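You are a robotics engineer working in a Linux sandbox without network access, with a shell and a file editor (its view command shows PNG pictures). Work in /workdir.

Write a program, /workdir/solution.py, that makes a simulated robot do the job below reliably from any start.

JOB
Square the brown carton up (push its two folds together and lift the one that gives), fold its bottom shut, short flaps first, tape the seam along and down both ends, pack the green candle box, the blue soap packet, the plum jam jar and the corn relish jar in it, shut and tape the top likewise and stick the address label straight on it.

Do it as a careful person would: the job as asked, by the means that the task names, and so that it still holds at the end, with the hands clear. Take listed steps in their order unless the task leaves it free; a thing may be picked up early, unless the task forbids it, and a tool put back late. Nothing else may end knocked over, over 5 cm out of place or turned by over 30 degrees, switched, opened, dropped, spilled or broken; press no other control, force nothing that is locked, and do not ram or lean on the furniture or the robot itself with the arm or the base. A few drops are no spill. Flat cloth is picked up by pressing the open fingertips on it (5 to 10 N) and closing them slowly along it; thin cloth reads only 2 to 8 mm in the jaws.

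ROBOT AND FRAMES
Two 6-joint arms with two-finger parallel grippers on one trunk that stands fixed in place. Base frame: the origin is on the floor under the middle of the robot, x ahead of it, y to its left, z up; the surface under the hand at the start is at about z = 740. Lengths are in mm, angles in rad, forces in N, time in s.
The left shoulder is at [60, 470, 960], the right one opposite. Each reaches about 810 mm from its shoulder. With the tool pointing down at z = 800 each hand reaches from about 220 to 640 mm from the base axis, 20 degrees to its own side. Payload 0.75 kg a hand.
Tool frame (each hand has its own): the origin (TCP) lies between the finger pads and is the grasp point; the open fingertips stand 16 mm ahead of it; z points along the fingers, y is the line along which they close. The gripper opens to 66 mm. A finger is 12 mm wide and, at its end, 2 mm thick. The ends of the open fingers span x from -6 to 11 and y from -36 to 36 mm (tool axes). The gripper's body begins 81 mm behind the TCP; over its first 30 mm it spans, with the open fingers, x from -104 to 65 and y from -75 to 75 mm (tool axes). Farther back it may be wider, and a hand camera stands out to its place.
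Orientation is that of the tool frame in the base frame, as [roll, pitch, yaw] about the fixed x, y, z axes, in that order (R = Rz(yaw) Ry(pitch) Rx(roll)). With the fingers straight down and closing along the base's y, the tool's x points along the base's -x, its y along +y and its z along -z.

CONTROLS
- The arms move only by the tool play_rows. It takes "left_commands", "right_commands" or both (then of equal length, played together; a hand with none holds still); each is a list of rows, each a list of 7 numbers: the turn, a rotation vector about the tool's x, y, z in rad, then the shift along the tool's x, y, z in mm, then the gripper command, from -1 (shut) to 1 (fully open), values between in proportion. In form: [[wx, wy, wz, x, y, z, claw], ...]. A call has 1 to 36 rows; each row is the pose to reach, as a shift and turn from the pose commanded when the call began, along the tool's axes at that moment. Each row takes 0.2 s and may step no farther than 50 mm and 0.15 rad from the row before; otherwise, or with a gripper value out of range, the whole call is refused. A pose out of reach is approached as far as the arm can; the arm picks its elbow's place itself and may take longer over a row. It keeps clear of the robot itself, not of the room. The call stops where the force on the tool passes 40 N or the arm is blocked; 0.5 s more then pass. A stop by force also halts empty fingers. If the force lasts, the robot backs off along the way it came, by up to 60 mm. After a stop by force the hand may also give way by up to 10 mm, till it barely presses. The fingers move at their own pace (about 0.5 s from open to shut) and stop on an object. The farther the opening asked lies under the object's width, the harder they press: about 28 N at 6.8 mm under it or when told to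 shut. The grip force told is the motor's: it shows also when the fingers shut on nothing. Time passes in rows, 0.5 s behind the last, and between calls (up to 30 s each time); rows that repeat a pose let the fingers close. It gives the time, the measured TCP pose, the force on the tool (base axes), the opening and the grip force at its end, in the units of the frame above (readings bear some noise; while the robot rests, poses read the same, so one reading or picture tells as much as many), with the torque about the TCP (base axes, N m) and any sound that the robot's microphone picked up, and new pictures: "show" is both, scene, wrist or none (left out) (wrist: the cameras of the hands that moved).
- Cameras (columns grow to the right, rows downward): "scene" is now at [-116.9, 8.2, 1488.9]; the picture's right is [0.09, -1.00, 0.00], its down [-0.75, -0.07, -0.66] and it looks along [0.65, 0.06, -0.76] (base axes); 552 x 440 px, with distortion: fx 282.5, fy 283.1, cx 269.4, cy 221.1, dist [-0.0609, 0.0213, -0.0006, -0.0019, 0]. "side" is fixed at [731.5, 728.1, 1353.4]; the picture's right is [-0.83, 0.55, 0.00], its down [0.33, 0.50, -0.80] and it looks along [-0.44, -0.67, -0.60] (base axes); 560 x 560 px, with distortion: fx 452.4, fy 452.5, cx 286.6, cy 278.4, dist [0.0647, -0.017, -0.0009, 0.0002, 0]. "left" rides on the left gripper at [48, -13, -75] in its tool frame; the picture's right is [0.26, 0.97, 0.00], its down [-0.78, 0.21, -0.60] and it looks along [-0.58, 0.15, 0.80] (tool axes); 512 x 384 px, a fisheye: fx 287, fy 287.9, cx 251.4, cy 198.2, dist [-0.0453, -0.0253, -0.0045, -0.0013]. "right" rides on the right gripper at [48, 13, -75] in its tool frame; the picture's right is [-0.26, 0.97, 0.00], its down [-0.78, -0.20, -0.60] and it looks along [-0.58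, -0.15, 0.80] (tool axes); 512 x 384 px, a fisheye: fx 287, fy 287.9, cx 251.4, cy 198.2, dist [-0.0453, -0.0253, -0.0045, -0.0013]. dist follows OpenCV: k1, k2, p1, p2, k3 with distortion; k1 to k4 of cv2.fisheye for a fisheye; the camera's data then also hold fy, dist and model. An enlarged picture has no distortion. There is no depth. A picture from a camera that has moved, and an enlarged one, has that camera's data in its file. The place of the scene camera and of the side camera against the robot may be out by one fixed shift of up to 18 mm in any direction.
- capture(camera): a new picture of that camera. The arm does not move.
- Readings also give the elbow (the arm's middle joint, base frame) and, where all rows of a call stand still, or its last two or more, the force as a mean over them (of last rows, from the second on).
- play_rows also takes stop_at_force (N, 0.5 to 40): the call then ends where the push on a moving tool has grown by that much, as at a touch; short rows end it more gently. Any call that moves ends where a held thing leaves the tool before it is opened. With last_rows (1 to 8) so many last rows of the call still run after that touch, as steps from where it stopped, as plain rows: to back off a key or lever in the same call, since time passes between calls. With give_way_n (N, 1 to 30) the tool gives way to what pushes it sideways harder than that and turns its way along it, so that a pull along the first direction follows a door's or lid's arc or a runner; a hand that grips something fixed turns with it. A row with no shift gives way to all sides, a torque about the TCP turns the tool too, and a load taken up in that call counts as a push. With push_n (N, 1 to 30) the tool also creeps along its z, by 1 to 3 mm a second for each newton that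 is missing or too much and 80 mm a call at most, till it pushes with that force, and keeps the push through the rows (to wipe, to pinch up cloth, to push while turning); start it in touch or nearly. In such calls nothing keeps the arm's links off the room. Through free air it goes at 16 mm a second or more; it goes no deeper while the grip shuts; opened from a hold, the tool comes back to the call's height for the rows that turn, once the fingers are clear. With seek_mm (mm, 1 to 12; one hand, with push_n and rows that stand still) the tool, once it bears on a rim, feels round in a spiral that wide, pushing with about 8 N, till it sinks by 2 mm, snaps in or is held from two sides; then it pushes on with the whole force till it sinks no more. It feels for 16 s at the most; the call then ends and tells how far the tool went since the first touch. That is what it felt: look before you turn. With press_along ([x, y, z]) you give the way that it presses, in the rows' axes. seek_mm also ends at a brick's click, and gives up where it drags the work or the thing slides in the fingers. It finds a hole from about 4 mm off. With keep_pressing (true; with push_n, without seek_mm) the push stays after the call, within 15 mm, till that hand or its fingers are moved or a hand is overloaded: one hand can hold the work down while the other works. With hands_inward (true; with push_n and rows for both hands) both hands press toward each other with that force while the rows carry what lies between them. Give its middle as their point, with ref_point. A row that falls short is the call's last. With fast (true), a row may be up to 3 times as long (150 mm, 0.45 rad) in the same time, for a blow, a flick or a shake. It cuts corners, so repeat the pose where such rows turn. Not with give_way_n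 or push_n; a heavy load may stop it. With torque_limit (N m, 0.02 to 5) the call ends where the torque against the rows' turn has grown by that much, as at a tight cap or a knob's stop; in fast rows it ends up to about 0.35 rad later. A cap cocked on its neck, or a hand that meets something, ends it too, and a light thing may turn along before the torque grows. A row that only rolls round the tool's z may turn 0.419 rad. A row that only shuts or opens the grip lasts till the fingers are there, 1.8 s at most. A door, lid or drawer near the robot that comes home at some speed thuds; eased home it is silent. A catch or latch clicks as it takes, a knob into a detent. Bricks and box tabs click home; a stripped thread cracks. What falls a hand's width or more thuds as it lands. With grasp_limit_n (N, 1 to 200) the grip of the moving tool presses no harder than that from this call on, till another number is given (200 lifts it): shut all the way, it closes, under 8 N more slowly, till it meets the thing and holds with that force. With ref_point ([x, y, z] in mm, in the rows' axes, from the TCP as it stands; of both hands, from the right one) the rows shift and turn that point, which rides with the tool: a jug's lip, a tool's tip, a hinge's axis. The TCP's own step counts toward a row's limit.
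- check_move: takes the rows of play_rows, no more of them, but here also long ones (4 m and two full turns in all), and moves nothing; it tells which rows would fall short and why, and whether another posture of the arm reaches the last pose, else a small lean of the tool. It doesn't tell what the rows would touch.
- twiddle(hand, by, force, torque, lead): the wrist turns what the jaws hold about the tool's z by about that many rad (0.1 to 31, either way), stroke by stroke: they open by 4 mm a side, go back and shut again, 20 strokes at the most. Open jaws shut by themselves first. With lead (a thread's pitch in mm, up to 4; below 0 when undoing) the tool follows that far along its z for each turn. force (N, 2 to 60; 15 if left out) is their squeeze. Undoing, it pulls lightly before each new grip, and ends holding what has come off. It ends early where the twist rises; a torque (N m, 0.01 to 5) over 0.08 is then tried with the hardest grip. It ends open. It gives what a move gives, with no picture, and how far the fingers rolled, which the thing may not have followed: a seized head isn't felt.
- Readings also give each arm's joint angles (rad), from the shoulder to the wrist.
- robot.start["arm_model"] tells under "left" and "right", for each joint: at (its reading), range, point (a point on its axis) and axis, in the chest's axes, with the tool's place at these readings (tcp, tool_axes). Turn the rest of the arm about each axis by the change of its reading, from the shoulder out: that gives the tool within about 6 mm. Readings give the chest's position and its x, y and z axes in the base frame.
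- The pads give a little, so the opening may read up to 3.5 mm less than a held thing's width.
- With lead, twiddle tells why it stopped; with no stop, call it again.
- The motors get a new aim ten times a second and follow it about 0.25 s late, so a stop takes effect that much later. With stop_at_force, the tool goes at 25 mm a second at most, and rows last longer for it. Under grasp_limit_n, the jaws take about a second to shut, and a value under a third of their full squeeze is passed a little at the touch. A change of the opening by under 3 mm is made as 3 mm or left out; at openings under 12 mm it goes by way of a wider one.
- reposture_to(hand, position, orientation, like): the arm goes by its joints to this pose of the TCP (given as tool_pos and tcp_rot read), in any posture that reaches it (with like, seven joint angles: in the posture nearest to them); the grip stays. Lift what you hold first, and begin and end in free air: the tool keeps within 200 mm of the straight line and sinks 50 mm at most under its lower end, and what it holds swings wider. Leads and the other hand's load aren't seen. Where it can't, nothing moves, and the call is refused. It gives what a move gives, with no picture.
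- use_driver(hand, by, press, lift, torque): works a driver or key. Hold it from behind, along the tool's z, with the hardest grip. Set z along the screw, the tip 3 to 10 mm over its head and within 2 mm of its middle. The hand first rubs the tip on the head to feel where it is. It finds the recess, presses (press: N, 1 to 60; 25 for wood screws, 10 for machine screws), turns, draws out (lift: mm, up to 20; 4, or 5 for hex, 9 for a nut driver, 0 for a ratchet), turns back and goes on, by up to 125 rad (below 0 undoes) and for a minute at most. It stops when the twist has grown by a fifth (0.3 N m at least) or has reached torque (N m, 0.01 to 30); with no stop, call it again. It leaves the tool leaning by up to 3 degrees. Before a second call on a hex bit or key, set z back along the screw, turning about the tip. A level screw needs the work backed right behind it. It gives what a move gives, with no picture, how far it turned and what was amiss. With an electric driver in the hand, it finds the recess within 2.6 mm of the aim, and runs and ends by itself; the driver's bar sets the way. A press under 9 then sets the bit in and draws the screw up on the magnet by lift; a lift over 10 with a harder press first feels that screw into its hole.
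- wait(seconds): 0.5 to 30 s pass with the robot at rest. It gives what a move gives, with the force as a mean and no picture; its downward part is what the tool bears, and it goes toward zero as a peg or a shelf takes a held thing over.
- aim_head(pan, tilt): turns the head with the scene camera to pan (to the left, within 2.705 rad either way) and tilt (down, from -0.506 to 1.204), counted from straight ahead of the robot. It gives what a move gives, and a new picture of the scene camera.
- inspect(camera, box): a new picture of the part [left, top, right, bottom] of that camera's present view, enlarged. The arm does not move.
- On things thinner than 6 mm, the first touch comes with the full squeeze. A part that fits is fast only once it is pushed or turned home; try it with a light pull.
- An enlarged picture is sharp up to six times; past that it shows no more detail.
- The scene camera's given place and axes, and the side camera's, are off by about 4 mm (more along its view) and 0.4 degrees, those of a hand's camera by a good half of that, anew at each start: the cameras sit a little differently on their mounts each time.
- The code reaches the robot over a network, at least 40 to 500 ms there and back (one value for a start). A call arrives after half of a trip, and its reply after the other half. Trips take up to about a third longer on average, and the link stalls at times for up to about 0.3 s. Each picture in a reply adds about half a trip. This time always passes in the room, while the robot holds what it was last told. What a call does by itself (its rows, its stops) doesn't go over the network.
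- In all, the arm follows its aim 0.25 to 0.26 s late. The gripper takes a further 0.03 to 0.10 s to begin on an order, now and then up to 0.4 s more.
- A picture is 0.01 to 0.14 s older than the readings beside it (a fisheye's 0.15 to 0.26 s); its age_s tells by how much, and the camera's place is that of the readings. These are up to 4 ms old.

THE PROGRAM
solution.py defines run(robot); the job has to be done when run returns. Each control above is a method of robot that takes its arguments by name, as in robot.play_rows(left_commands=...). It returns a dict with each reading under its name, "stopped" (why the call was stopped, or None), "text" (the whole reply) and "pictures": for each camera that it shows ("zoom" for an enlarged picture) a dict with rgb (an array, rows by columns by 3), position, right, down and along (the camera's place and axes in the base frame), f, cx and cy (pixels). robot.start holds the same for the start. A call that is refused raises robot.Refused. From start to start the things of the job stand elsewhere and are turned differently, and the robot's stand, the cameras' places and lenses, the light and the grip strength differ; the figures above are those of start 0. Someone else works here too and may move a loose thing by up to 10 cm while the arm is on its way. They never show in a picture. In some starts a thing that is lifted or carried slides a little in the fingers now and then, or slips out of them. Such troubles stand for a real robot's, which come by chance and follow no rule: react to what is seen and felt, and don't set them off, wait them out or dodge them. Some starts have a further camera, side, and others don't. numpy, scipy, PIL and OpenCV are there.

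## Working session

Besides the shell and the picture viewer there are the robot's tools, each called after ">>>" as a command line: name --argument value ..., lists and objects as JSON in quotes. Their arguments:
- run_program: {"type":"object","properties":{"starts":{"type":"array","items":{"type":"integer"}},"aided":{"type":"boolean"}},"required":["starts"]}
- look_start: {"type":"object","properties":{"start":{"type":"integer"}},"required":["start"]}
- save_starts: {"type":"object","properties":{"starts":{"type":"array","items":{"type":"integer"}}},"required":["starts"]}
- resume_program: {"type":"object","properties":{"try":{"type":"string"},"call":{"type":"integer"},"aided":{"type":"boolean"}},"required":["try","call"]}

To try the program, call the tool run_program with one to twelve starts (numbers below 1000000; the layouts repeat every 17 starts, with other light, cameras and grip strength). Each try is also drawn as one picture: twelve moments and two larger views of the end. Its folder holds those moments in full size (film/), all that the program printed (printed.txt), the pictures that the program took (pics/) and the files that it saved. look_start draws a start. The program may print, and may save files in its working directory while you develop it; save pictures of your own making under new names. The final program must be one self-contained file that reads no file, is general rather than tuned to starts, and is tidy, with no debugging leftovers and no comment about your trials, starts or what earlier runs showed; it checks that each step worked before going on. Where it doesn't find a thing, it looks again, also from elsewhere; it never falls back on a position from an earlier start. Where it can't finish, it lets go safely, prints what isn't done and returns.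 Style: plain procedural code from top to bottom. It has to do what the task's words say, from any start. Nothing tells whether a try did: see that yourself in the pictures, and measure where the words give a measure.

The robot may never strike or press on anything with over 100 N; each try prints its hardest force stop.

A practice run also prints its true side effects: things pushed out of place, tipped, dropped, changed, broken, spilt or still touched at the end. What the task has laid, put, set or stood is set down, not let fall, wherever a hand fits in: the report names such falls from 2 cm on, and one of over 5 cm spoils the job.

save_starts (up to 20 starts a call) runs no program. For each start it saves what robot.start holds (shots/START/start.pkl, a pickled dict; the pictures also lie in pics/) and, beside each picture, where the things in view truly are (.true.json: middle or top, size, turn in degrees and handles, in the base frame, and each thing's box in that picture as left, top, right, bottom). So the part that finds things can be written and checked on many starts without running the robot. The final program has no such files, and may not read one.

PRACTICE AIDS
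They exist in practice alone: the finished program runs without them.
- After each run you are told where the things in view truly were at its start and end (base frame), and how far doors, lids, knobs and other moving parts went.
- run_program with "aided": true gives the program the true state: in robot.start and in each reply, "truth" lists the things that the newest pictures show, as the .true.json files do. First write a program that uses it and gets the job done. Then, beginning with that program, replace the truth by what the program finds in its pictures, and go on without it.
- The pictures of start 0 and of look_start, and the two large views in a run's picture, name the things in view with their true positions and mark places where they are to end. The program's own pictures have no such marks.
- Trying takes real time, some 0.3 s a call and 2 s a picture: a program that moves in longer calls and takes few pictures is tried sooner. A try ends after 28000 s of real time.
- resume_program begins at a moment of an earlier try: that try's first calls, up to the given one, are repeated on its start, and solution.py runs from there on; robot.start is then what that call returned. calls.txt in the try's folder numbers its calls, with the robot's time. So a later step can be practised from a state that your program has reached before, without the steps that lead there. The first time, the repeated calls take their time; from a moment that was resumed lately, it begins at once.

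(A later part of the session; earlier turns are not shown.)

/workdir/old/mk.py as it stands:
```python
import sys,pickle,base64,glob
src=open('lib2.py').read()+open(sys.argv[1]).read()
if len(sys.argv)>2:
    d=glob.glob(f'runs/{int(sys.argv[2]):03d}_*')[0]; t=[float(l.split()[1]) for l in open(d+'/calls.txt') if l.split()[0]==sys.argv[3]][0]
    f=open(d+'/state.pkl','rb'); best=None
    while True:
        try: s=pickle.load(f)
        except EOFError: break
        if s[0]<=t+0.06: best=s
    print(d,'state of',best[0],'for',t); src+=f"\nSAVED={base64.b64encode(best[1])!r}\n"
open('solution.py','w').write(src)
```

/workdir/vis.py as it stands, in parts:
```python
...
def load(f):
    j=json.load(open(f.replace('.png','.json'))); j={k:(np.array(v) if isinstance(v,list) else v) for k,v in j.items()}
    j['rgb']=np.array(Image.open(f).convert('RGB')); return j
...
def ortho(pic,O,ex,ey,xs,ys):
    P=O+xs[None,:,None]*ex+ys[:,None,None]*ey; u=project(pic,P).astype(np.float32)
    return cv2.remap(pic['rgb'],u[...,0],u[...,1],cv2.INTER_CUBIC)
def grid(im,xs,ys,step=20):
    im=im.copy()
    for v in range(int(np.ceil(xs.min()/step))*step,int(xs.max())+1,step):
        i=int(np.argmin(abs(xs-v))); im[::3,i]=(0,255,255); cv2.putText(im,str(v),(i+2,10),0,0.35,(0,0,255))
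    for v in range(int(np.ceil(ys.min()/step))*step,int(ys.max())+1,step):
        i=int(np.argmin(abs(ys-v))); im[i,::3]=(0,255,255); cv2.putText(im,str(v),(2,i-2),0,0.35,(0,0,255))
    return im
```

```bash
cd /workdir && cat dev.py mk.py stages.txt dry.py
```

```text
# ================= development harness (never in the final program) =================
import pickle, base64, traceback
np.set_printoptions(precision=1, suppress=True, linewidth=200)
DRY = globals().get('DRY', False)
def log(*a):
    if DRY:
        if 'option' in str(a[0]): print(*a)
    else:
        with open('log.txt', 'a') as f: print(f"[{LINK.get('calls',0)} {LINK['reply']['time']}]", *a, file=f)
def save_state():
    if DRY: return
    with open('state.pkl', 'ab') as f: pickle.dump((LINK['calls'], pickle.dumps((ARM, {k: v for k, v in WORLD.items() if k != 'truth'}))), f)
class Counting:
    def __init__(s, robot): s._r = robot
    def __getattr__(s, n):
        f = getattr(s._r, n)
        if n in ('start', 'Refused'): return f
        def call(**kw):
            r = f(**kw); LINK['calls'] += 1
            for t in r.get('truth', []): WORLD.setdefault('truth', {})[t['name']] = t
            x = [l[:170] for l in r['text'].split('\n') if l.startswith(('stopped', 'heard')) or 'leant' in l or 'out of reach' in l]
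            if x: log('!!', x)
            if r.get('pictures') and 'truth' in r and not DRY:
                with open('truth.pkl', 'ab') as g: pickle.dump((LINK['calls'], LINK.get('stage'), r['truth'], {h: (joints(h), gap(h)) for h in HANDS}, dict(WORLD.get('box', {}))), g)
            return r
        return call
def note(tag):
    if DRY: return
    log(tag, *[f"{h[0]}: e={pose(h)[0]-aim(h)[0]} ae={angle_between(pose(h)[1],aim(h)[1]):.1f} gap={gap(h)}" for h in HANDS])
_choose = choose
def choose(hand, options, skip=('carton', 'arm'), held=False):
    i, q = _choose(hand, options, skip, held); keys = options[i]; Q = trace(hand, keys, q)
    c = clearances(hand, Q, max(k[2] for k in keys), skip); c = {n: round(v.min()) for n, v in c.items() if v.min() < (5 if DRY else 15) and n != 'table' and (n!='stand' or v.min()<-12)}
    m = min(map(joint_margin, Q)); b = np.abs(Q[:, 4]).min()
    if not DRY or c or m < 0.1 or b < 0.1 or Q[:,2].min()-CRANK<0.25 or globals().get('VERBOSE'): log(f"   {LINK.get('stage')} {hand} option {i}/{len(options)} margin {m:.2f} q4 {b:.2f} elbow {Q[:,2].min()-CRANK:.2f}", c)
    return i, q
def true_carton():
    T = WORLD['truth']; t = T['brown carton']; seen = {t['name']: t for t in LINK['last_truth']}
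    s = ' '.join(''.join(w[0] for w in n.split()[2:]) + f"={v['now']:.0f}" for n, v in sorted(seen.items()) if n.startswith('brown carton') and 'now' in v)
    ws = [abs(k - seen['brown carton ' + w + ' wall']['now']) for w, k in (('left', 0), ('right', 0), ('back', 180)) if 'brown carton ' + w + ' wall' in seen]
    wall = ws[0] if ws else WORLD.get('box',{'wall':0})['wall']; u = -heading(t['yaw']); c = np.array(t['centre'])
    lying = t['tilt'] < 45
    if lying: middle = c - SHORT / 2 * cosd(wall) * u
    elif u @ heading(STATION_YAW) > 0: middle = c - SHORT / 2 * (u * cosd(wall) + np.cross(Z, u) * sind(wall))
    else: u = -u; middle = c - SHORT / 2 * (-u * cosd(wall) + np.cross(Z, u) * sind(wall))
    return middle, u, wall, f"tilt={t['tilt']} z={t['foot_top_z']} " + s
def set_things(names):
    T = WORLD['truth']
    for n in names:
        if n not in T: continue
        t = T[n]; R = turn(Z, t['yaw']); WORLD.setdefault('things', {})[n] = (np.array(t['centre']), t['yaw'])
        if n == 'address label': WORLD['blocks']['feeder'] = block(np.array(t['centre']) + R @ [0, 14, -37], [120, 142, 78], R)
        else: WORLD['blocks'][n] = block(t['centre'], t['size'], R)
def project(pic, P):
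    d = np.asarray(P, float) - pic['position']; x, y, z = d @ pic['right'], d @ pic['down'], d @ pic['along']
    return np.stack([pic['cx'] + pic['f'] * x / z, pic['cy'] + pic['f'] * y / z], -1)
def zoom_on(P, half, camera='scene'):
    pic = WORLD['views'][camera]; c = project(pic, P); w = half * pic['f'] / np.linalg.norm(P - pic['position']); k = 440 / 552 if camera == 'scene' else 1
    r = LINK['robot'].inspect(camera=camera, box=[int(max(0, c[0] - w)), int(max(0, c[1] - w * k)), int(min(551, c[0] + w)), int(min(439, c[1] + w * k))])
    LINK['last_truth'] = r.get('truth', []); return r
def look_at_table():
    r = LINK['robot'].aim_head(pan=0.0, tilt=0.9); LINK['last_truth'] = r['truth']
    WORLD['views'] = {c: {k: v for k, v in p.items() if k != 'rgb'} for c, p in {**LINK['robot'].start['pictures'], **r['pictures']}.items()}
    set_things([*GOODS, 'red tape gun', 'address label']); middle, u, wall, s = true_carton()
    set_box(state='lying', middle=middle, u=u, wall=0)
    if not DRY: zoom_on(np.array([420, 330, 760.]), 300); zoom_on(WORLD['things']['address label'][0], 150)
def look_at_carton():
    if DRY: return
    zoom_on(WORLD['blocks']['carton'][0], 290); middle, u, wall, s = true_carton(); box = WORLD['box']
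    log(f"look {middle[:2]} yaw {yaw_of(u):.0f} wall {wall:.0f} (off {(middle-box['middle'])[:2]} {wrap(yaw_of(u)-yaw_of(box['u'])):.0f} {wall-box['wall']:.0f})", s)
    set_box(middle=middle, u=u, wall=wall); set_things([n for n in GOODS if n in WORLD['blocks']])
def run(robot):
    LINK['calls'] = globals().get('CALLS', 0); connect(Counting(robot))
    WORLD['truth'] = {t['name']: t for t in robot.start.get('truth', [])}
    if 'SAVED' in globals():
        a, w = pickle.loads(base64.b64decode(SAVED)); ARM.update(a); WORLD.update(w)
    for stage in STAGES:
        LINK['stage'] = stage
        if not DRY: log('=====', stage); save_state()
        try: eval(stage if '(' in stage else stage + '()')
        except Trouble as e:
            print('TROUBLE in', stage, e, [f.name+':'+str(f.lineno) for f in traceback.extract_tb(e.__traceback__)[2:]]); log('TROUBLE', e); return finish()
    if not DRY: log('===== end'); save_state(); print('done', LINK['reply']['time']); finish()
def finish():
    if DRY: return
    zoom_on(WORLD['blocks']['carton'][0], 300, 'side' if 'side' in WORLD['views'] else 'scene'); log('END', true_carton()[3])
"""mk.py FIRST LAST [TRY_FOLDER] : solution.py for the stages FIRST..LAST (resumed at FIRST from that try)"""
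import sys,pickle,base64,glob,re,os
ALL=[l.strip() for l in open('stages.txt') if l.strip()]
def source(extra=''):
    return ''.join(open(f).read() for f in ['core.py','model.py']+sorted(glob.glob('work?.py'))+['dev.py'])+(open('exp.py').read() if os.path.exists('exp.py') else '')+extra
if __name__=='__main__':
    a,b=sys.argv[1:3]; i=ALL.index(a); stages=ALL[i:ALL.index(b)+1] if b in ALL else b.split(';')
    extra=f'\nSTAGES={stages!r}\n'
    if len(sys.argv)>3:
        d=glob.glob(f'runs/{int(sys.argv[3]):03d}_*')[0]; marks=[l for l in open(d+'/log.txt') if '=====' in l]
        line=[l for l in marks if l.split('===== ')[1].strip()==a] or [marks[-1]]
        call=int(line[0][1:].split()[0]); f=open(d+'/state.pkl','rb')
        while True:
            s=pickle.load(f)
            if s[0]==call: break
        extra+=f'CALLS={call}\nSAVED={base64.b64encode(s[1])!r}\n'; print('resume',os.path.basename(d),'call',call,line[0].strip())
    open('solution.py','w').write(source(extra))
survey
square_up
stand_up
fold_bottom_short_flaps
fold_long_flaps
"""Kinematics-only stand-in: dry.py [-v] START... (all stages)"""
import sys,pickle,json,glob,time,numpy as np
from scipy.spatial.transform import Rotation as Rot
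import core as K, mk
class Fake:
    class Refused(Exception): pass
    def __init__(s,n):
        s.start=pickle.load(open(f'shots/{n}/start.pkl','rb')); T={}
        for f in glob.glob(f'shots/{n}/pics/*.true.json'):
            for t in json.load(open(f))['things']: T[t['name']]=t
        if 'red tape gun' not in T:
            c,y={4:((480,370),-82),9:((640,330),-82),13:((610,450),-82),14:((560,390),-60),16:((570,470),-82)}[n]
            T['red tape gun']={'name':'red tape gun','centre':[*c,769],'size':[307,125,58],'yaw':y}
        s.start['truth']=list(T.values()); s.r=dict(s.start); s.calls=0; s.pics=0
        s.cmd={h:(np.array(s.r[h+'_tool_pos']),Rot.from_euler('xyz',s.r[h+'_tcp_rot']).as_matrix()) for h in K.HANDS}
        s.q={h:np.delete(np.array(s.r[h+'_joint angles']),2) for h in K.HANDS}; s.qc={h:s.q[h].copy() for h in K.HANDS}
    def out(s,dt=0.1):
        s.calls+=1; s.r=dict(s.r); s.r['time']=round(s.r['time']+dt,1); s.r['stopped']=None; s.r['text']=''; return s.r
    def play_rows(s,**kw):
        r=s.out(0)
        for h in K.HANDS:
            rows=kw.get(h+'_commands')
            if not rows: continue
            assert len(rows)<=36
            p0,R0=s.cmd[h]
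            for row in rows:
                p=p0+R0@row[3:6]; R=R0@Rot.from_rotvec(row[:3]).as_matrix(); q=K.inverse(h,p,R,s.qc[h])
                if q is None: print('DRY: out of reach',s.M['LINK']['stage'],h,p); continue
                if np.abs(q-s.qc[h]).max()>0.7: print('DRY: jump',s.M['LINK']['stage'],h,p,(q-s.qc[h]).round(2).tolist())
                s.qc[h]=q; w,sag=K.softness(q); s.q[h]=np.clip(s.q[h],q+sag-w,q+sag+w)
            s.cmd[h]=(p,R); pm,Rm=K.forward(h,s.q[h])
            r[h+'_tool_pos']=pm.tolist(); r[h+'_tcp_rot']=Rot.from_matrix(Rm).as_euler('xyz').tolist()
            r[h+'_joint angles']=np.insert(s.q[h],2,0).tolist(); r[h+'_finger_gap']=max(33*(1+rows[-1][6]),2.5); n=len(rows)
        r['time']=round(r['time']+0.2*n+0.6,1)
        return r
    def wait(s,seconds): return s.out(seconds)
    def capture(s,camera): return s.out()
    def inspect(s,camera,box): return s.out()
    def aim_head(s,pan,tilt): return s.out()
def one(n):
    import io,contextlib
    buf=io.StringIO()
    with contextlib.redirect_stdout(buf):
        t=time.time(); R=Fake(n); M={'DRY':True,'VERBOSE':'-v' in sys.argv}; exec(compile(mk.source(f'\nSTAGES={mk.ALL!r}\n'),'sol','exec'),M); R.M=M
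        def feel(hands,direction,reach,**kw): M['play']({h:[M['shifted'](M['aim'](h),12*direction)] for h in hands})
        M['feel']=feel; M['run'](R)
    return f"--- {n}: {R.calls} calls {R.r['time']} s, cpu {time.time()-t:.0f}\n"+buf.getvalue()
if __name__=='__main__':
    from multiprocessing import Pool
    starts=[int(a) for a in sys.argv[1:] if a[0]!='-'] or range(17)
    with Pool(2) as P:
        for s in P.imap(one,starts): print(s,end='')
```

```bash
cd /workdir && ls old && cat old/job.py && cat tmp/lay.py && python3 tmp/lay.py 2>/dev/null | head -40
```

```text
dry.py
e1.py
e10.py
e11.py
e12.py
e13.py
e2.py
e3.py
e4.py
e5.py
e6.py
e7.py
e8.py
e9.py
g0.py
g1.py
g2.py
g3.py
g4.py
g5.py
job.py
kin.py
lib0.py
lib1.py
lib2.py
mk.py
def square():
    c,u=W['c'],W['u']; a=np.cross(u,Z)
    L=c+121*u-15*a; Rr=c-291*u-15*a; L[2]=Rr[2]=740
    RL=leaning(-u,22); RR=leaning(u,22)
    play({'left':[(edge(L+10*u+Z*150,RL),RL,-1),(edge(L+10*u+Z*10,RL),)],'right':[(edge(Rr-10*u+Z*150,RR),RR,-1),(edge(Rr-10*u+Z*10,RR),)]},step=35)
    settle(HANDS)
    f=feel(HANDS,-Z,30)
    for h,P in (('left',L),('right',Rr)):
        p,R=f[h]; P[2]=(p+R@[11,0,16])[2]
    play({'left':[(edge(L+10*u-Z*.5,RL),RL)],'right':[(edge(Rr-10*u+Z*5.5,RR),RR)]})
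    d=14
    play({'left':[(edge(L-d*u-Z*.5,RL),RL)],'right':[(edge(Rr+d*u+Z*5.5,RR),RR)]},step=5); show(f'd={d}')
    def keys(t):
        s=170*(1-cosd(t)); k=np.clip((t-55)/45,0,1)
        RL=leaning(-u,22+17*k); dd=d-4*min(1,t/45)
        return (edge(L-(dd+0.5*s)*u+Z*(-0.5+2.7*k+1.5*min(1,t/30)),RL),RL),(edge(Rr+(dd+0.5*s)*u+Z*(170*sind(t)-0.4),RR),RR)
    K=[keys(t) for t in np.linspace(2,96,25)[1:]]
    play({'left':[k[0] for k in K],'right':[k[1] for k in K]},step=14); show('arc')
    W['c']=c-95*u; look(W['c']+Z*50)
    play({'left':[(aim('left')[0]+u*20+Z*10,),(aim('left')[0]+u*25+Z*100,)],'right':[(aim('right')[0]-u*50+Z*10,),(aim('right')[0]-u*130+Z*20,)]},step=14)
    T=truth(look(W['c']+Z*50)); W['c']=np.array(T['brown carton']['centre'])
    yaw=np.radians(T['brown carton']['yaw']); W['u']=-np.array([np.cos(yaw),np.sin(yaw),0]); W['angle']=T['brown carton left wall']['now']
def clamp_keys(C,u,half,tilt,roll,flip=1):
    out={}
    for h in HANDS:
        s=SIDE[h]; R=turn(u,roll)@leaning(-s*u,90-tilt,-flip); out[h]=at(C+s*half*u,R,1)
    return out
def both(seq,**kw): return play({h:[k[h] for k in seq] for h in HANDS},**kw)
def stand_up():
    u=W['u']; C=W['c']-85*cosd(W['angle'])*u; C[2]=825
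    swing2(clamp_keys(C+Z*60,u,160,30,0)); both([clamp_keys(C,u,135,30,0)]); settle(HANDS); show('beside')
    both([clamp_keys(C,u,108,30,0)],step=6); show('clamp'); look(C)
    both([clamp_keys(C+Z*60,u,108,20,0),clamp_keys(C+Z*110,u,108,0,0)],step=12); show('lifted'); look(C+Z*100)
    both([clamp_keys(C+Z*110,u,108,0,r) for r in (30,60,90)],step=12); show('rolled'); look(C+Z*100)
    C[2]=875; both([clamp_keys(C,u,108,0,90)],step=8); show('down'); look(C)
    both([clamp_keys(C,u,135,0,90),clamp_keys(C+Z*80,u,160,0,90)],step=15); look(C)
    W['C']=C
import json,glob,numpy as np
def things(n):
    T={}
    for f in glob.glob(f'/workdir/shots/{n}/pics/*.true.json'):
        for t in json.load(open(f))['things']: T[t['name']]=t
    return T
if __name__=='__main__':
  for n in range(17):
    T=things(n); c=np.array(T['brown carton']['centre']); y=np.radians(T['brown carton']['yaw']); u=-np.array([np.cos(y),np.sin(y),0]); a=np.cross(u,[0,0,1])
    s=f"{n:2d} c=({c[0]:.0f},{c[1]:.0f}) {np.degrees(y)+90:+.0f} L=({(c+120*u)[0]:.0f},{(c+120*u)[1]:.0f}) R=({(c-290*u)[0]:.0f},{(c-290*u)[1]:.0f})"
    for k,m in (('green candle box','cb'),('blue soap packet','so'),('plum jam jar','pl'),('corn relish jar','co'),('red tape gun','gun'),('address label','lab')):
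        if k in T:
            p=np.array(T[k]['centre']); s+=f" {m}({p[0]:.0f},{p[1]:.0f}"+(f",{T[k]['yaw']:.0f})" if m in('cb','so','gun','lab') else ')')
    print(s, 'side' if glob.glob(f'/workdir/shots/{n}/pics/*side.png') else '')
 0 c=(330,102) +5 L=(320,222) R=(355,-187) cb(404,404,-83) so(418,279,7) pl(293,464) co(319,370) gun(596,426,-77) lab(419,-360,-74) side
 1 c=(415,105) +0 L=(415,225) R=(415,-185) cb(333,484,-99) so(410,298,-4) pl(335,375) co(324,295) gun(550,406,-82) lab(495,-300,-90) side
 2 c=(426,11) +4 L=(418,131) R=(446,-278) cb(463,357,-48) so(468,209,14) pl(332,316) co(377,233) gun(609,350,-82) lab(472,-403,-129) side
 3 c=(415,5) +0 L=(415,125) R=(415,-285) cb(415,325,98) so(410,198,-4) pl(311,368) co(305,205) gun(550,306,-82) lab(495,-400,-90) side
 4 c=(339,39) +13 L=(312,156) R=(404,-244) cb(309,364,-99) so(314,245,4) pl(228,348) co(223,235) lab(408,-361,-88) side
 5 c=(315,105) +0 L=(315,225) R=(315,-185) cb(301,426,119) so(302,311,-111) pl(205,405) co(205,305) gun(450,406,-82) lab(395,-300,-90) side
 6 c=(306,-20) -3 L=(312,100) R=(291,-310) cb(287,407,162) so(327,176,84) pl(253,296) co(242,206) gun(498,318,-81) lab(434,-411,-126) side
 7 c=(403,64) +0 L=(403,184) R=(403,-226) cb(413,453,-109) so(441,319,-40) pl(288,420) co(305,323) gun(586,428,-95) lab(471,-297,-98) side
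 8 c=(447,-31) +22 L=(402,80) R=(556,-300) cb(499,329,-92) so(513,203,61) pl(382,314) co(398,206) gun(654,310,-82) lab(656,-368,-80) side
 9 c=(466,-82) -19 L=(505,31) R=(372,-356) cb(473,333,-102) so(472,110,-12) pl(369,322) co(360,135) lab(574,-412,-79) side
10 c=(458,-57) -3 L=(464,63) R=(443,-347) cb(422,253,-20) so(459,398,127) pl(347,357) co(340,148) gun(620,272,-94) lab(463,-422,-121) side
11 c=(322,52) +10 L=(301,170) R=(372,-234) cb(359,437,-92) so(363,340,-1) pl(282,440) co(273,312) gun(517,445,-100) lab(407,-308,-123) side
12 c=(393,115) +1 L=(391,235) R=(398,-175) cb(403,466,85) so(370,341,16) pl(307,489) co(279,276) gun(551,402,-88) lab(428,-322,-59) side
13 c=(468,83) -19 L=(507,196) R=(374,-191) cb(461,463,-77) so(373,302,78) pl(478,327) co(337,486) lab(430,-314,-68) side
14 c=(348,-29) +12 L=(323,88) R=(408,-313) cb(390,375,84) so(288,239,179) pl(315,392) co(335,171) lab(536,-420,-112) side
15 c=(345,48) +15 L=(314,164) R=(420,-232) cb(300,455,-8) so(450,298,-113) pl(313,335) co(274,252) gun(586,379,-81) lab(401,-343,-126) side
16 c=(359,124) +2 L=(355,244) R=(369,-166) cb(450,439,-88) so(396,326,16) pl(299,486) co(288,373) lab(448,-246,-77) side
```

```bash
cd /workdir && cat runs/064_start3/log.txt; cat runs/064_start5/log.txt; cat old/e2.py
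```

```text
[0 0.0] ===== survey
[5 7.7] ===== square_up
[5 7.7]    square_up left option 1/135 margin 0.40 q4 0.53 elbow 1.29 {'green candle box': 11, 'blue soap packet': 10, 'corn relish jar': 10}
[5 7.7]    square_up right option 2/12 margin 0.72 q4 0.56 elbow 1.68 {}
[5 7.7]    square_up left option 0/1 margin 0.40 q4 0.53 elbow 1.29 {'green candle box': 11, 'blue soap packet': 2, 'corn relish jar': 10}
[6 15.6]    square_up right option 0/1 margin 0.72 q4 0.56 elbow 1.76 {}
[8 19.1] look [415.  -79.9] yaw 90 wall 2 (off [0.  0.1] 0 2) tilt=0 z=[740.0, 743.0] bbf=0 btf=0 bw=178 fbf=0 lbf=0 ltf=0 lw=2 rbf=-0
[20 30.8] squeezed l: e=[4.9 8.1 1.9] ae=0.6 gap=0.0 r: e=[ 2.2 -8.3 -1.1] ae=0.7 gap=65.9
[21 30.8] look [418.  -78.9] yaw 90 wall 2 (off [3. 1.] 0 0) tilt=0 z=[740.0, 744.0] bbf=0 btf=0 bw=178 fbf=0 ftf=0 lbf=0 ltf=0 lw=2 rbf=-0
[22 32.0] 5 l: e=[5.1 8.7 1.9] ae=0.6 gap=0.0 r: e=[  1.6 -12.1  -4.2] ae=0.8 gap=65.9
[23 32.0] tilt=1 z=[740.0, 750.0] bbf=0 btf=0 bw=178 fbf=0 ftf=0 lbf=0 ltf=0 lw=2
[24 33.3] 7 l: e=[ 6.3 11.9  2.1] ae=0.9 gap=0.0 r: e=[  3.6 -17.6  -4.3] ae=1.2 gap=65.9
[25 33.3] tilt=3 z=[740.0, 758.0] bbf=0 btf=0 bw=178 fbf=0 ftf=0 lbf=0 ltf=0 lw=2
[26 34.7] 10 l: e=[10.6 16.8  2.1] ae=1.5 gap=0.0 r: e=[  4.3 -16.5  -2.4] ae=1.1 gap=65.9
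[27 34.7] tilt=9 z=[740.0, 780.0] bbf=0 btf=0 bw=178 fbf=-0 ftf=0 lbf=0 ltf=0 lw=2
[28 37.2] 18 l: e=[ 1.2  8.9 -4.9] ae=1.2 gap=0.0 r: e=[ 1.1 -5.7  3.3] ae=0.6 gap=65.9
[29 37.2] tilt=27 z=[740.0, 853.0] bbf=0 btf=0 bw=178 fbf=-0 ftf=0 lbf=0 ltf=0 lw=2
[30 37.2] !! ['stopped in row 10 (right hand): the force on the tool passed its limit at 49 N (the readings are from after the stop); the commanded pose is now the measured one']
[30 40.0] TROUBLE stopped in row 10 (right hand): the force on the tool passed its limit at 49 N (the readings are from after the stop); the commanded pose is now the measured one
[31 40.0] END tilt=21 z=[740.0, 829.0] bbf=-1 btf=0 bw=148 fbf=-0 ftf=0 lbf=0 ltf=0 lw=32 rtf=-0
[0 0.0] ===== survey
[5 2.8] ===== square_up
[5 2.8]    square_up left option 2/135 margin 0.60 q4 0.44 elbow 1.77 {}
[5 2.8]    square_up right option 2/12 margin 0.77 q4 0.36 elbow 1.70 {}
[5 2.8]    square_up left option 0/1 margin 0.60 q4 0.43 elbow 1.77 {}
[6 10.8]    square_up right option 0/1 margin 0.77 q4 0.36 elbow 1.84 {}
[8 15.3] look [315.   20.1] yaw 90 wall 2 (off [0.  0.1] 0 2) tilt=0 z=[740.0, 743.0] bbf=0 bw=178 ftf=0 ltf=0 lw=2 rbf=-0 rtf=-0 rw=2
[22 30.6] squeezed l: e=[ 8.9 10.6  2. ] ae=1.7 gap=0.0 r: e=[ 0.8 -3.4 -1.9] ae=0.3 gap=66.0
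[23 30.6] look [317.5  25.1] yaw 89 wall 2 (off [2.5 5. ] -1 0) tilt=0 z=[740.0, 745.0] bbf=0 btf=0 bw=178 ftf=0 ltf=0 lw=2 rbf=-0 rtf=-0 rw=2
[24 32.1] 5 l: e=[8.9 9.1 2. ] ae=1.6 gap=0.0 r: e=[-3.2 -9.1 -9.5] ae=1.7 gap=66.0
[25 32.1] tilt=1 z=[741.0, 749.0] bbf=0 btf=0 bw=178 ftf=0 ltf=0 lw=2 rbf=-0 rtf=-0 rw=2
[26 33.6] 7 l: e=[10.5 12.5  1.9] ae=2.0 gap=0.0 r: e=[ -4.3 -14.1 -13.3] ae=2.6 gap=66.0
[27 33.6] tilt=2 z=[741.0, 754.0] bbf=0 btf=0 bw=178 ftf=0 ltf=0 lw=2 rbf=-0 rtf=-0 rw=2
[28 35.4] 10 l: e=[14.9 16.5  2. ] ae=2.8 gap=0.0 r: e=[ -6.8 -15.2 -21.9] ae=3.8 gap=66.0
[29 35.4] tilt=4 z=[740.0, 761.0] bbf=12 btf=0 bw=174 ftf=0 ltf=0 lw=6 rbf=-11 rtf=-0 rw=6
[30 35.4] !! ['stopped in row 5 (right hand): the arm was blocked (hand on something outside); the commanded pose is now the measured one']
[30 37.5] TROUBLE stopped in row 5 (right hand): the arm was blocked (hand on something outside); the commanded pose is now the measured one
[31 37.5] END tilt=0 z=[740.0, 743.0] bbf=-0 btf=-0 bw=178 ftf=0 ltf=0 lw=2 rbf=0 rtf=0 rw=2
def run(robot):
    init(robot)
    T=truth(look(np.array([420,-140,850.]),200)); C=np.array([419,-149,828.]); y0=-2
    W['things']={'carton':block(C,[271,244,174])}; set_things(T)
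    A,E=-28,30; ARM['right']['bias']=np.zeros(6)
    def lying(yaw): return turn(Z,-yaw)
    def touch(h,C,yaw,roll,press=4): return C+turn(Z,-yaw)@turn(Y,roll)@[A,SIDE[h]*(122-press),-SIDE[h]*E]
    def hold(C,yaw,roll,press=4,tilt=0):
        B=turn(Z,-yaw)
        RL=B@turn(Y,roll)@leaning(-Y,90-tilt,-1); RR=B@axes_x(Y,-X)
        return {'left':at(touch('left',C,yaw,roll,press),RL,-1),'right':at(touch('right',C,yaw,roll,press),RR,-1)}
    def fold(C,yaw,f,out=0):
        B=turn(Z,-yaw); k={}
        for h in HANDS:
            s=SIDE[h]; P=touch(h,C,yaw,90,4-out)
            Q=C+B@[-s*E,s*(120-42*sind(f)+2*cosd(f)+out),47+42*cosd(f)+2*sind(f)]
            k[h]=vee(P,Q,B@-X,B@(-s*Y-Z))
        return k
    B=lying(y0); F=C+B@[-20,-119,87]
    go('right',*vee(F+B@[0,30,-8],F-Z*45,B@-X,Y),step=8)
    D=np.array([380,-20,873.]); k=hold(C,y0,0,-25,20)
    play({'left':[(aim('left')[0]+Y*30+Z*10,),(aim('left')[0]+Y*60+Z*150,)]})
    travel('left',[k['left']]+[hold(D+Z*50,0,r)['left'] for r in (0,45,90)]+[fold(D,0,f)['left'] for f in (0,45,90,135)]); settle(['left']); show('beside'); look(C,200)
    go('left',*hold(C,y0,0,4,20)['left'],step=6)
    P=touch('right',C,y0,0); R0=aim('right')[1]; R=B@axes_x(Y*cosd(8)+Z*sind(8),-X); s=-np.sign(R[:,1]@Z)
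    play({'right':[finger(P,B@axes_x(Y*cosd(t)-Z*sind(t),-X),60,s) for t in (30,15,0,-8)]+[finger(P,R,w,s) for w in (45,30,15,0)]},step=6); show('clamp'); look(C,200)
    H=np.array([400,-60,945.])
    both([hold(C+Z*40,y0,10,4,10),hold(H-Z*15,0,35,4)],step=12,ang=0.08); show('lifted'); look(H,200)
    both([hold(H,0,r,4) for r in (50,70,90)],step=12); show('rolled'); look(H,200)
    both([hold(D+Z*40-X*20,0,90)],step=12); both([hold(D,0,90)],step=5); show('down'); look(D,200)
    k=hold(D,0,90); both([{h:finger(touch(h,D,0,90),k[h][1],w,-np.sign(k[h][1][:,1]@Z)) for h in HANDS} for w in (15,30,45,60)],step=6); look(D,200)
    last=0
    for f in (45,90,135):
        both([fold(D,0,g) for g in np.linspace(last,f,5)],step=8); show(f'fold {f}'); look(D,200); last=f
    play({h:[(aim(h)[0],None,0.3),(aim(h)[0]+Z*40+SIDE[h]*Y*30,None,0.3),(aim(h)[0]+Z*100+SIDE[h]*Y*90,None,-1)] for h in HANDS},step=10); look(D,200)
```

```bash
cd /workdir && cat old/e1.py; grep -n "def vee" -A12 lib2.py; grep -n "def finger" -A6 lib2.py; ls runs | tail -50 | tr '\n' ' '; nproc; free -g | head -2
```

```text
def run(robot):
    init(robot)
    T=truth(robot.capture(camera='side')); c=np.array(T['brown carton']['centre']); t0=T['brown carton left wall']['now']
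    yaw=np.radians(T['brown carton']['yaw']); u=-np.array([np.cos(yaw),np.sin(yaw),0]); a=np.cross(u,Z)
    L=c+121*u-15*a; L[2]=747.5; B=c-120*u-15*a; B[2]=744
    def vee(t,shift,press=0,d=25,wide=0):
        F=B-shift*u-170*cosd(t)*u+170*sind(t)*Z
        T1=F+d*u+4*Z; T2=F+d*(cosd(t)*u-sind(t)*Z)-4*(sind(t)*u+cosd(t)*Z)
        z=cosd(t/2)*u-sind(t/2)*Z; R=axes_x(z,-a)
        return at((T1+T2)/2+press*z,R,(np.linalg.norm(T1-T2)+wide)/33-1)
    def block(t,shift):
        RL=leaning(-u,22+13*np.clip((t-55)/35,0,1)); P=L-(shift+3)*u
        if t>98: P=P+u*(t-98)*4.5+Z*(t-98)*3.5
        return (edge(P,RL),RL)
    go('right',aim('right')[0]-u*40+Z*60)
    k=vee(t0,0,-50,wide=20); swing('right',*k); settle(['right']); look(c,200)
    play({'left':[block(t0,0)],'right':[vee(t0,0,0,wide=20),vee(t0,0,2)]},step=12); show('vee'); look(c,200)
    ts=np.linspace(t0,98,14); play({'left':[block(t,(t-t0)) for t in ts],'right':[vee(t,(t-t0),4) for t in ts]},step=14); show('98'); look(c,200)
    sh=98-t0; first=True
    for top in (120,140,160):
        ts=np.linspace(98,top,8); play({'left':[block(max(t,120 if not first else 0),sh) for t in ts],'right':[vee(t,sh,5) for t in ts]},step=12); show(f'top {top}'); look(c,200)
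        ts=np.linspace(top,98,8); play({'right':[vee(t,sh,4) for t in ts]},step=12); 
        play({'left':[block(t,sh) for t in (120,110,98)]},step=25)
        play({'right':[vee(t,sh,-6) for t in np.linspace(98,45,8)]},step=14); show('free'); look(c,200)
        ts=np.linspace(45,98,8); play({'right':[vee(t,sh,-6 if t<55 else 2) for t in ts]+[vee(98,sh,4)]},step=14)
215:def vee(T1,T2,x,z):
216-    """Fingertips at T1 and T2, tool x as given, pointing roughly along z; returns the key."""
217-    y=unit(T2-T1); y=y*np.sign(np.cross(x,y)@z); R=axes(np.cross(x,y),y); return ((T1+T2)/2-R@[2,0,16],R,min(1,np.linalg.norm(T2-T1)/33-1))
218-def parts(r): return {n[13:]:np.array(t['centre']) for n,t in truth(r).items() if n.startswith('brown carton')}
219-def look(P,w=150,tag='',cam='side'):
220-    r=zoom(cam,P,w,W.get(cam)); carton_truth(r,tag); W['truth']=list({**{t['name']:t for t in W.get('truth',[])},**truth(r)}.values()); keep(); return r
221-def hand_balls(w):
222-    B=[]
223-    for s in (1,-1):
224-        for x,y,z,r in ((-3,2,13,3),(8,2,13,3),(-5,4,0,6),(9,4,0,6),(-10,7,-20,8),(11,7,-20,8),(-17,13,-42,10),(13,13,-42,10),(0,12,-62,16)): B.append((x,s*(w/2+y),z,r))
225-        B+=[(x,s*y,-87,14) for x in (-10,10) for y in (12,37,62)]
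226-    return np.array(B+[(49,0,-75,16),(-45,0,-110,15),(-76,0,-103,25),(-100,0,-103,25),(0,0,-122,33),(0,0,-160,33),(0,0,-200,33)],float)
227-def arm_balls(h,Q,w):
214:def finger(P,R,w,side): return (P-R@[2,side*(w/2+1),16],R,w/33-1)
215-def vee(T1,T2,x,z):
216-    """Fingertips at T1 and T2, tool x as given, pointing roughly along z; returns the key."""
217-    y=unit(T2-T1); y=y*np.sign(np.cross(x,y)@z); R=axes(np.cross(x,y),y); return ((T1+T2)/2-R@[2,0,16],R,min(1,np.linalg.norm(T2-T1)/33-1))
218-def parts(r): return {n[13:]:np.array(t['centre']) for n,t in truth(r).items() if n.startswith('brown carton')}
219-def look(P,w=150,tag='',cam='side'):
220-    r=zoom(cam,P,w,W.get(cam)); carton_truth(r,tag); W['truth']=list({**{t['name']:t for t in W.get('truth',[])},**truth(r)}.values()); keep(); return r
020_start3 021_start3 022_start3 023_start3 024_start3 025_start3 026_start3 027_start3 028_start3 029_start3 030_start3 031_start3 032_start3 033_start3 034_start3 035_start3 036_start3 037_start3 038_start3 039_start3 040_start3 041_start3 042_start3 043_start3 044_start3 045_start3 046_start3 047_start3 048_start3 049_start3 050_start3 051_start3 052_start3 053_start3 054_start3 055_start3 056_start3 057_start3 058_start3 059_start3 060_start3 061_start3 062_start3 062_start5 062_start8 063_start3 063_start5 063_start8 064_start3 064_start5 2
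               total        used        free      shared  buff/cache   available
Mem:               3           0           3           0           0           3
```

```bash
cd /workdir && ls runs/064_start5/pics runs/064_start5/film | head -60; cat tmp/mont.py; cat vis.py
```

```text
runs/064_start5/film:
00_0s.png
01_4s.png
02_4s.png
03_11s.png
04_17s.png
05_17s.png
06_22s.png
07_22s.png
08_28s.png
09_34s.png
10_34s.png
11_38s.png

runs/064_start5/pics:
000_left.json
000_left.png
000_right.json
000_right.png
000_scene.json
000_scene.png
000_side.json
000_side.png
003_scene.json
003_scene.png
004_zoom.json
004_zoom.png
005_zoom.json
005_zoom.png
009_zoom.json
009_zoom.png
027_zoom.json
027_zoom.png
029_zoom.json
029_zoom.png
032_zoom.json
032_zoom.png
034_zoom.json
034_zoom.png
036_zoom.json
036_zoom.png
import sys
from PIL import Image, ImageDraw
def mont(files,cols,out='tmp/m.png',scale=1.0,label=True):
    ims=[Image.open(f).convert('RGB') for f in files]
    if scale!=1: ims=[i.resize((int(i.width*scale),int(i.height*scale)),Image.LANCZOS) for i in ims]
    W=max(i.width for i in ims);H=max(i.height for i in ims)
    rows=(len(ims)+cols-1)//cols
    M=Image.new('RGB',(W*cols,H*rows))
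    for k,(im,f) in enumerate(zip(ims,files)):
        if label: ImageDraw.Draw(im).text((3,3),f.split('/')[-1],fill=(255,255,0))
        M.paste(im,((k%cols)*W,(k//cols)*H))
    M.save(out)
if __name__=='__main__':
    mont(sys.argv[3:],int(sys.argv[1]),scale=float(sys.argv[2]))
import numpy as np, cv2, json
from PIL import Image
def load(f):
    j=json.load(open(f.replace('.png','.json'))); j={k:(np.array(v) if isinstance(v,list) else v) for k,v in j.items()}
    j['rgb']=np.array(Image.open(f).convert('RGB')); return j
def project(pic,P):
    d=np.asarray(P,float)-pic['position']; x,y,z=d@pic['right'],d@pic['down'],d@pic['along']
    k=pic.get('dist'); fy=pic.get('fy',pic['f'])
    if pic.get('model')=='fisheye':
        r=np.hypot(x,y)+1e-9; t=np.arctan2(r,z); s=t*(1+k[0]*t**2+k[1]*t**4+k[2]*t**6+k[3]*t**8)/r; a,b=x*s,y*s
    else:
        z=np.maximum(z,1e-3); a,b=x/z,y/z
        if k is not None:
            r=a*a+b*b; s=1+k[0]*r+k[1]*r*r+k[4]*r**3
            a,b=a*s+2*k[2]*a*b+k[3]*(r+2*a*a),b*s+k[2]*(r+2*b*b)+2*k[3]*a*b
    return np.stack([pic['cx']+pic['f']*a,pic['cy']+fy*b],-1)
def ortho(pic,O,ex,ey,xs,ys):
    P=O+xs[None,:,None]*ex+ys[:,None,None]*ey; u=project(pic,P).astype(np.float32)
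    return cv2.remap(pic['rgb'],u[...,0],u[...,1],cv2.INTER_CUBIC)
def grid(im,xs,ys,step=20):
    im=im.copy()
    for v in range(int(np.ceil(xs.min()/step))*step,int(xs.max())+1,step):
        i=int(np.argmin(abs(xs-v))); im[::3,i]=(0,255,255); cv2.putText(im,str(v),(i+2,10),0,0.35,(0,0,255))
    for v in range(int(np.ceil(ys.min()/step))*step,int(ys.max())+1,step):
        i=int(np.argmin(abs(ys-v))); im[i,::3]=(0,255,255); cv2.putText(im,str(v),(2,i-2),0,0.35,(0,0,255))
    return im
```

View /workdir/shots/5/pics/000_side.png

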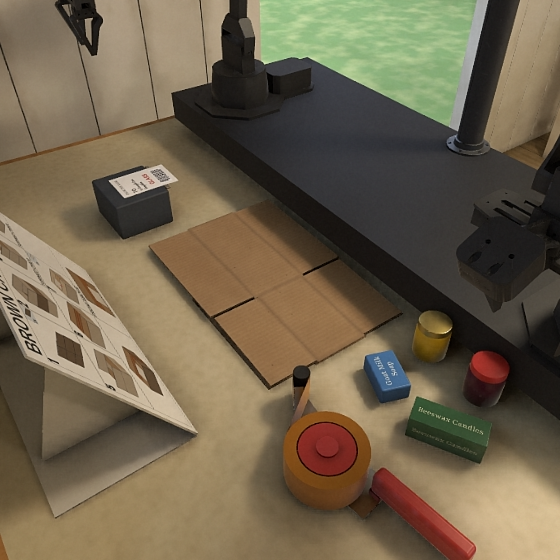

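```bash
cd /workdir && export OMP_NUM_THREADS=1 && cat > tmp/slab.py <<'E'
import sys; sys.path.insert(0,'.')
from vis import *
ims=[]
for n in (5,3,6,0):
    s=load(f'shots/{n}/pics/000_side.png'); c=load(f'shots/{n}/pics/000_scene.png')
    print(n,s['position'],c['position'])
    # side view: rectified on plane x=172 (y,z);  scene view: rectified on plane z=833
    ys=np.arange(-600,300,2.); zs=np.arange(880,720,-1.)
    a=grid(ortho(s,np.array([172.,0,0]),np.array([0,1.,0]),np.array([0,0,1.]),ys,zs),ys,zs,40)
    xs=np.arange(240,120,-1.)
    b=grid(ortho(c,np.array([0,0,833.]),np.array([0,1.,0]),np.array([1.,0,0]),ys,xs),ys,xs,40)
    ims.append(np.vstack([a,b]))
im=np.vstack([np.hstack(ims[:2]),np.hstack(ims[2:])]); Image.fromarray(np.clip(im*1.6,0,255).astype(np.uint8)).resize((1350,840)).save('tmp/m.png')
E
python3 tmp/slab.py
```

```text
5 [ 722.5  664.2 1412.2] [-123.6   17.8 1482.4]
3 [ 801.1  595.6 1355.6] [-113.5    1.9 1493.1]
6 [ 261.3 -763.6 1436.4] [-119.    -1.8 1485.7]
0 [ 731.5  728.1 1353.4] [-116.9    8.2 1488.9]
```

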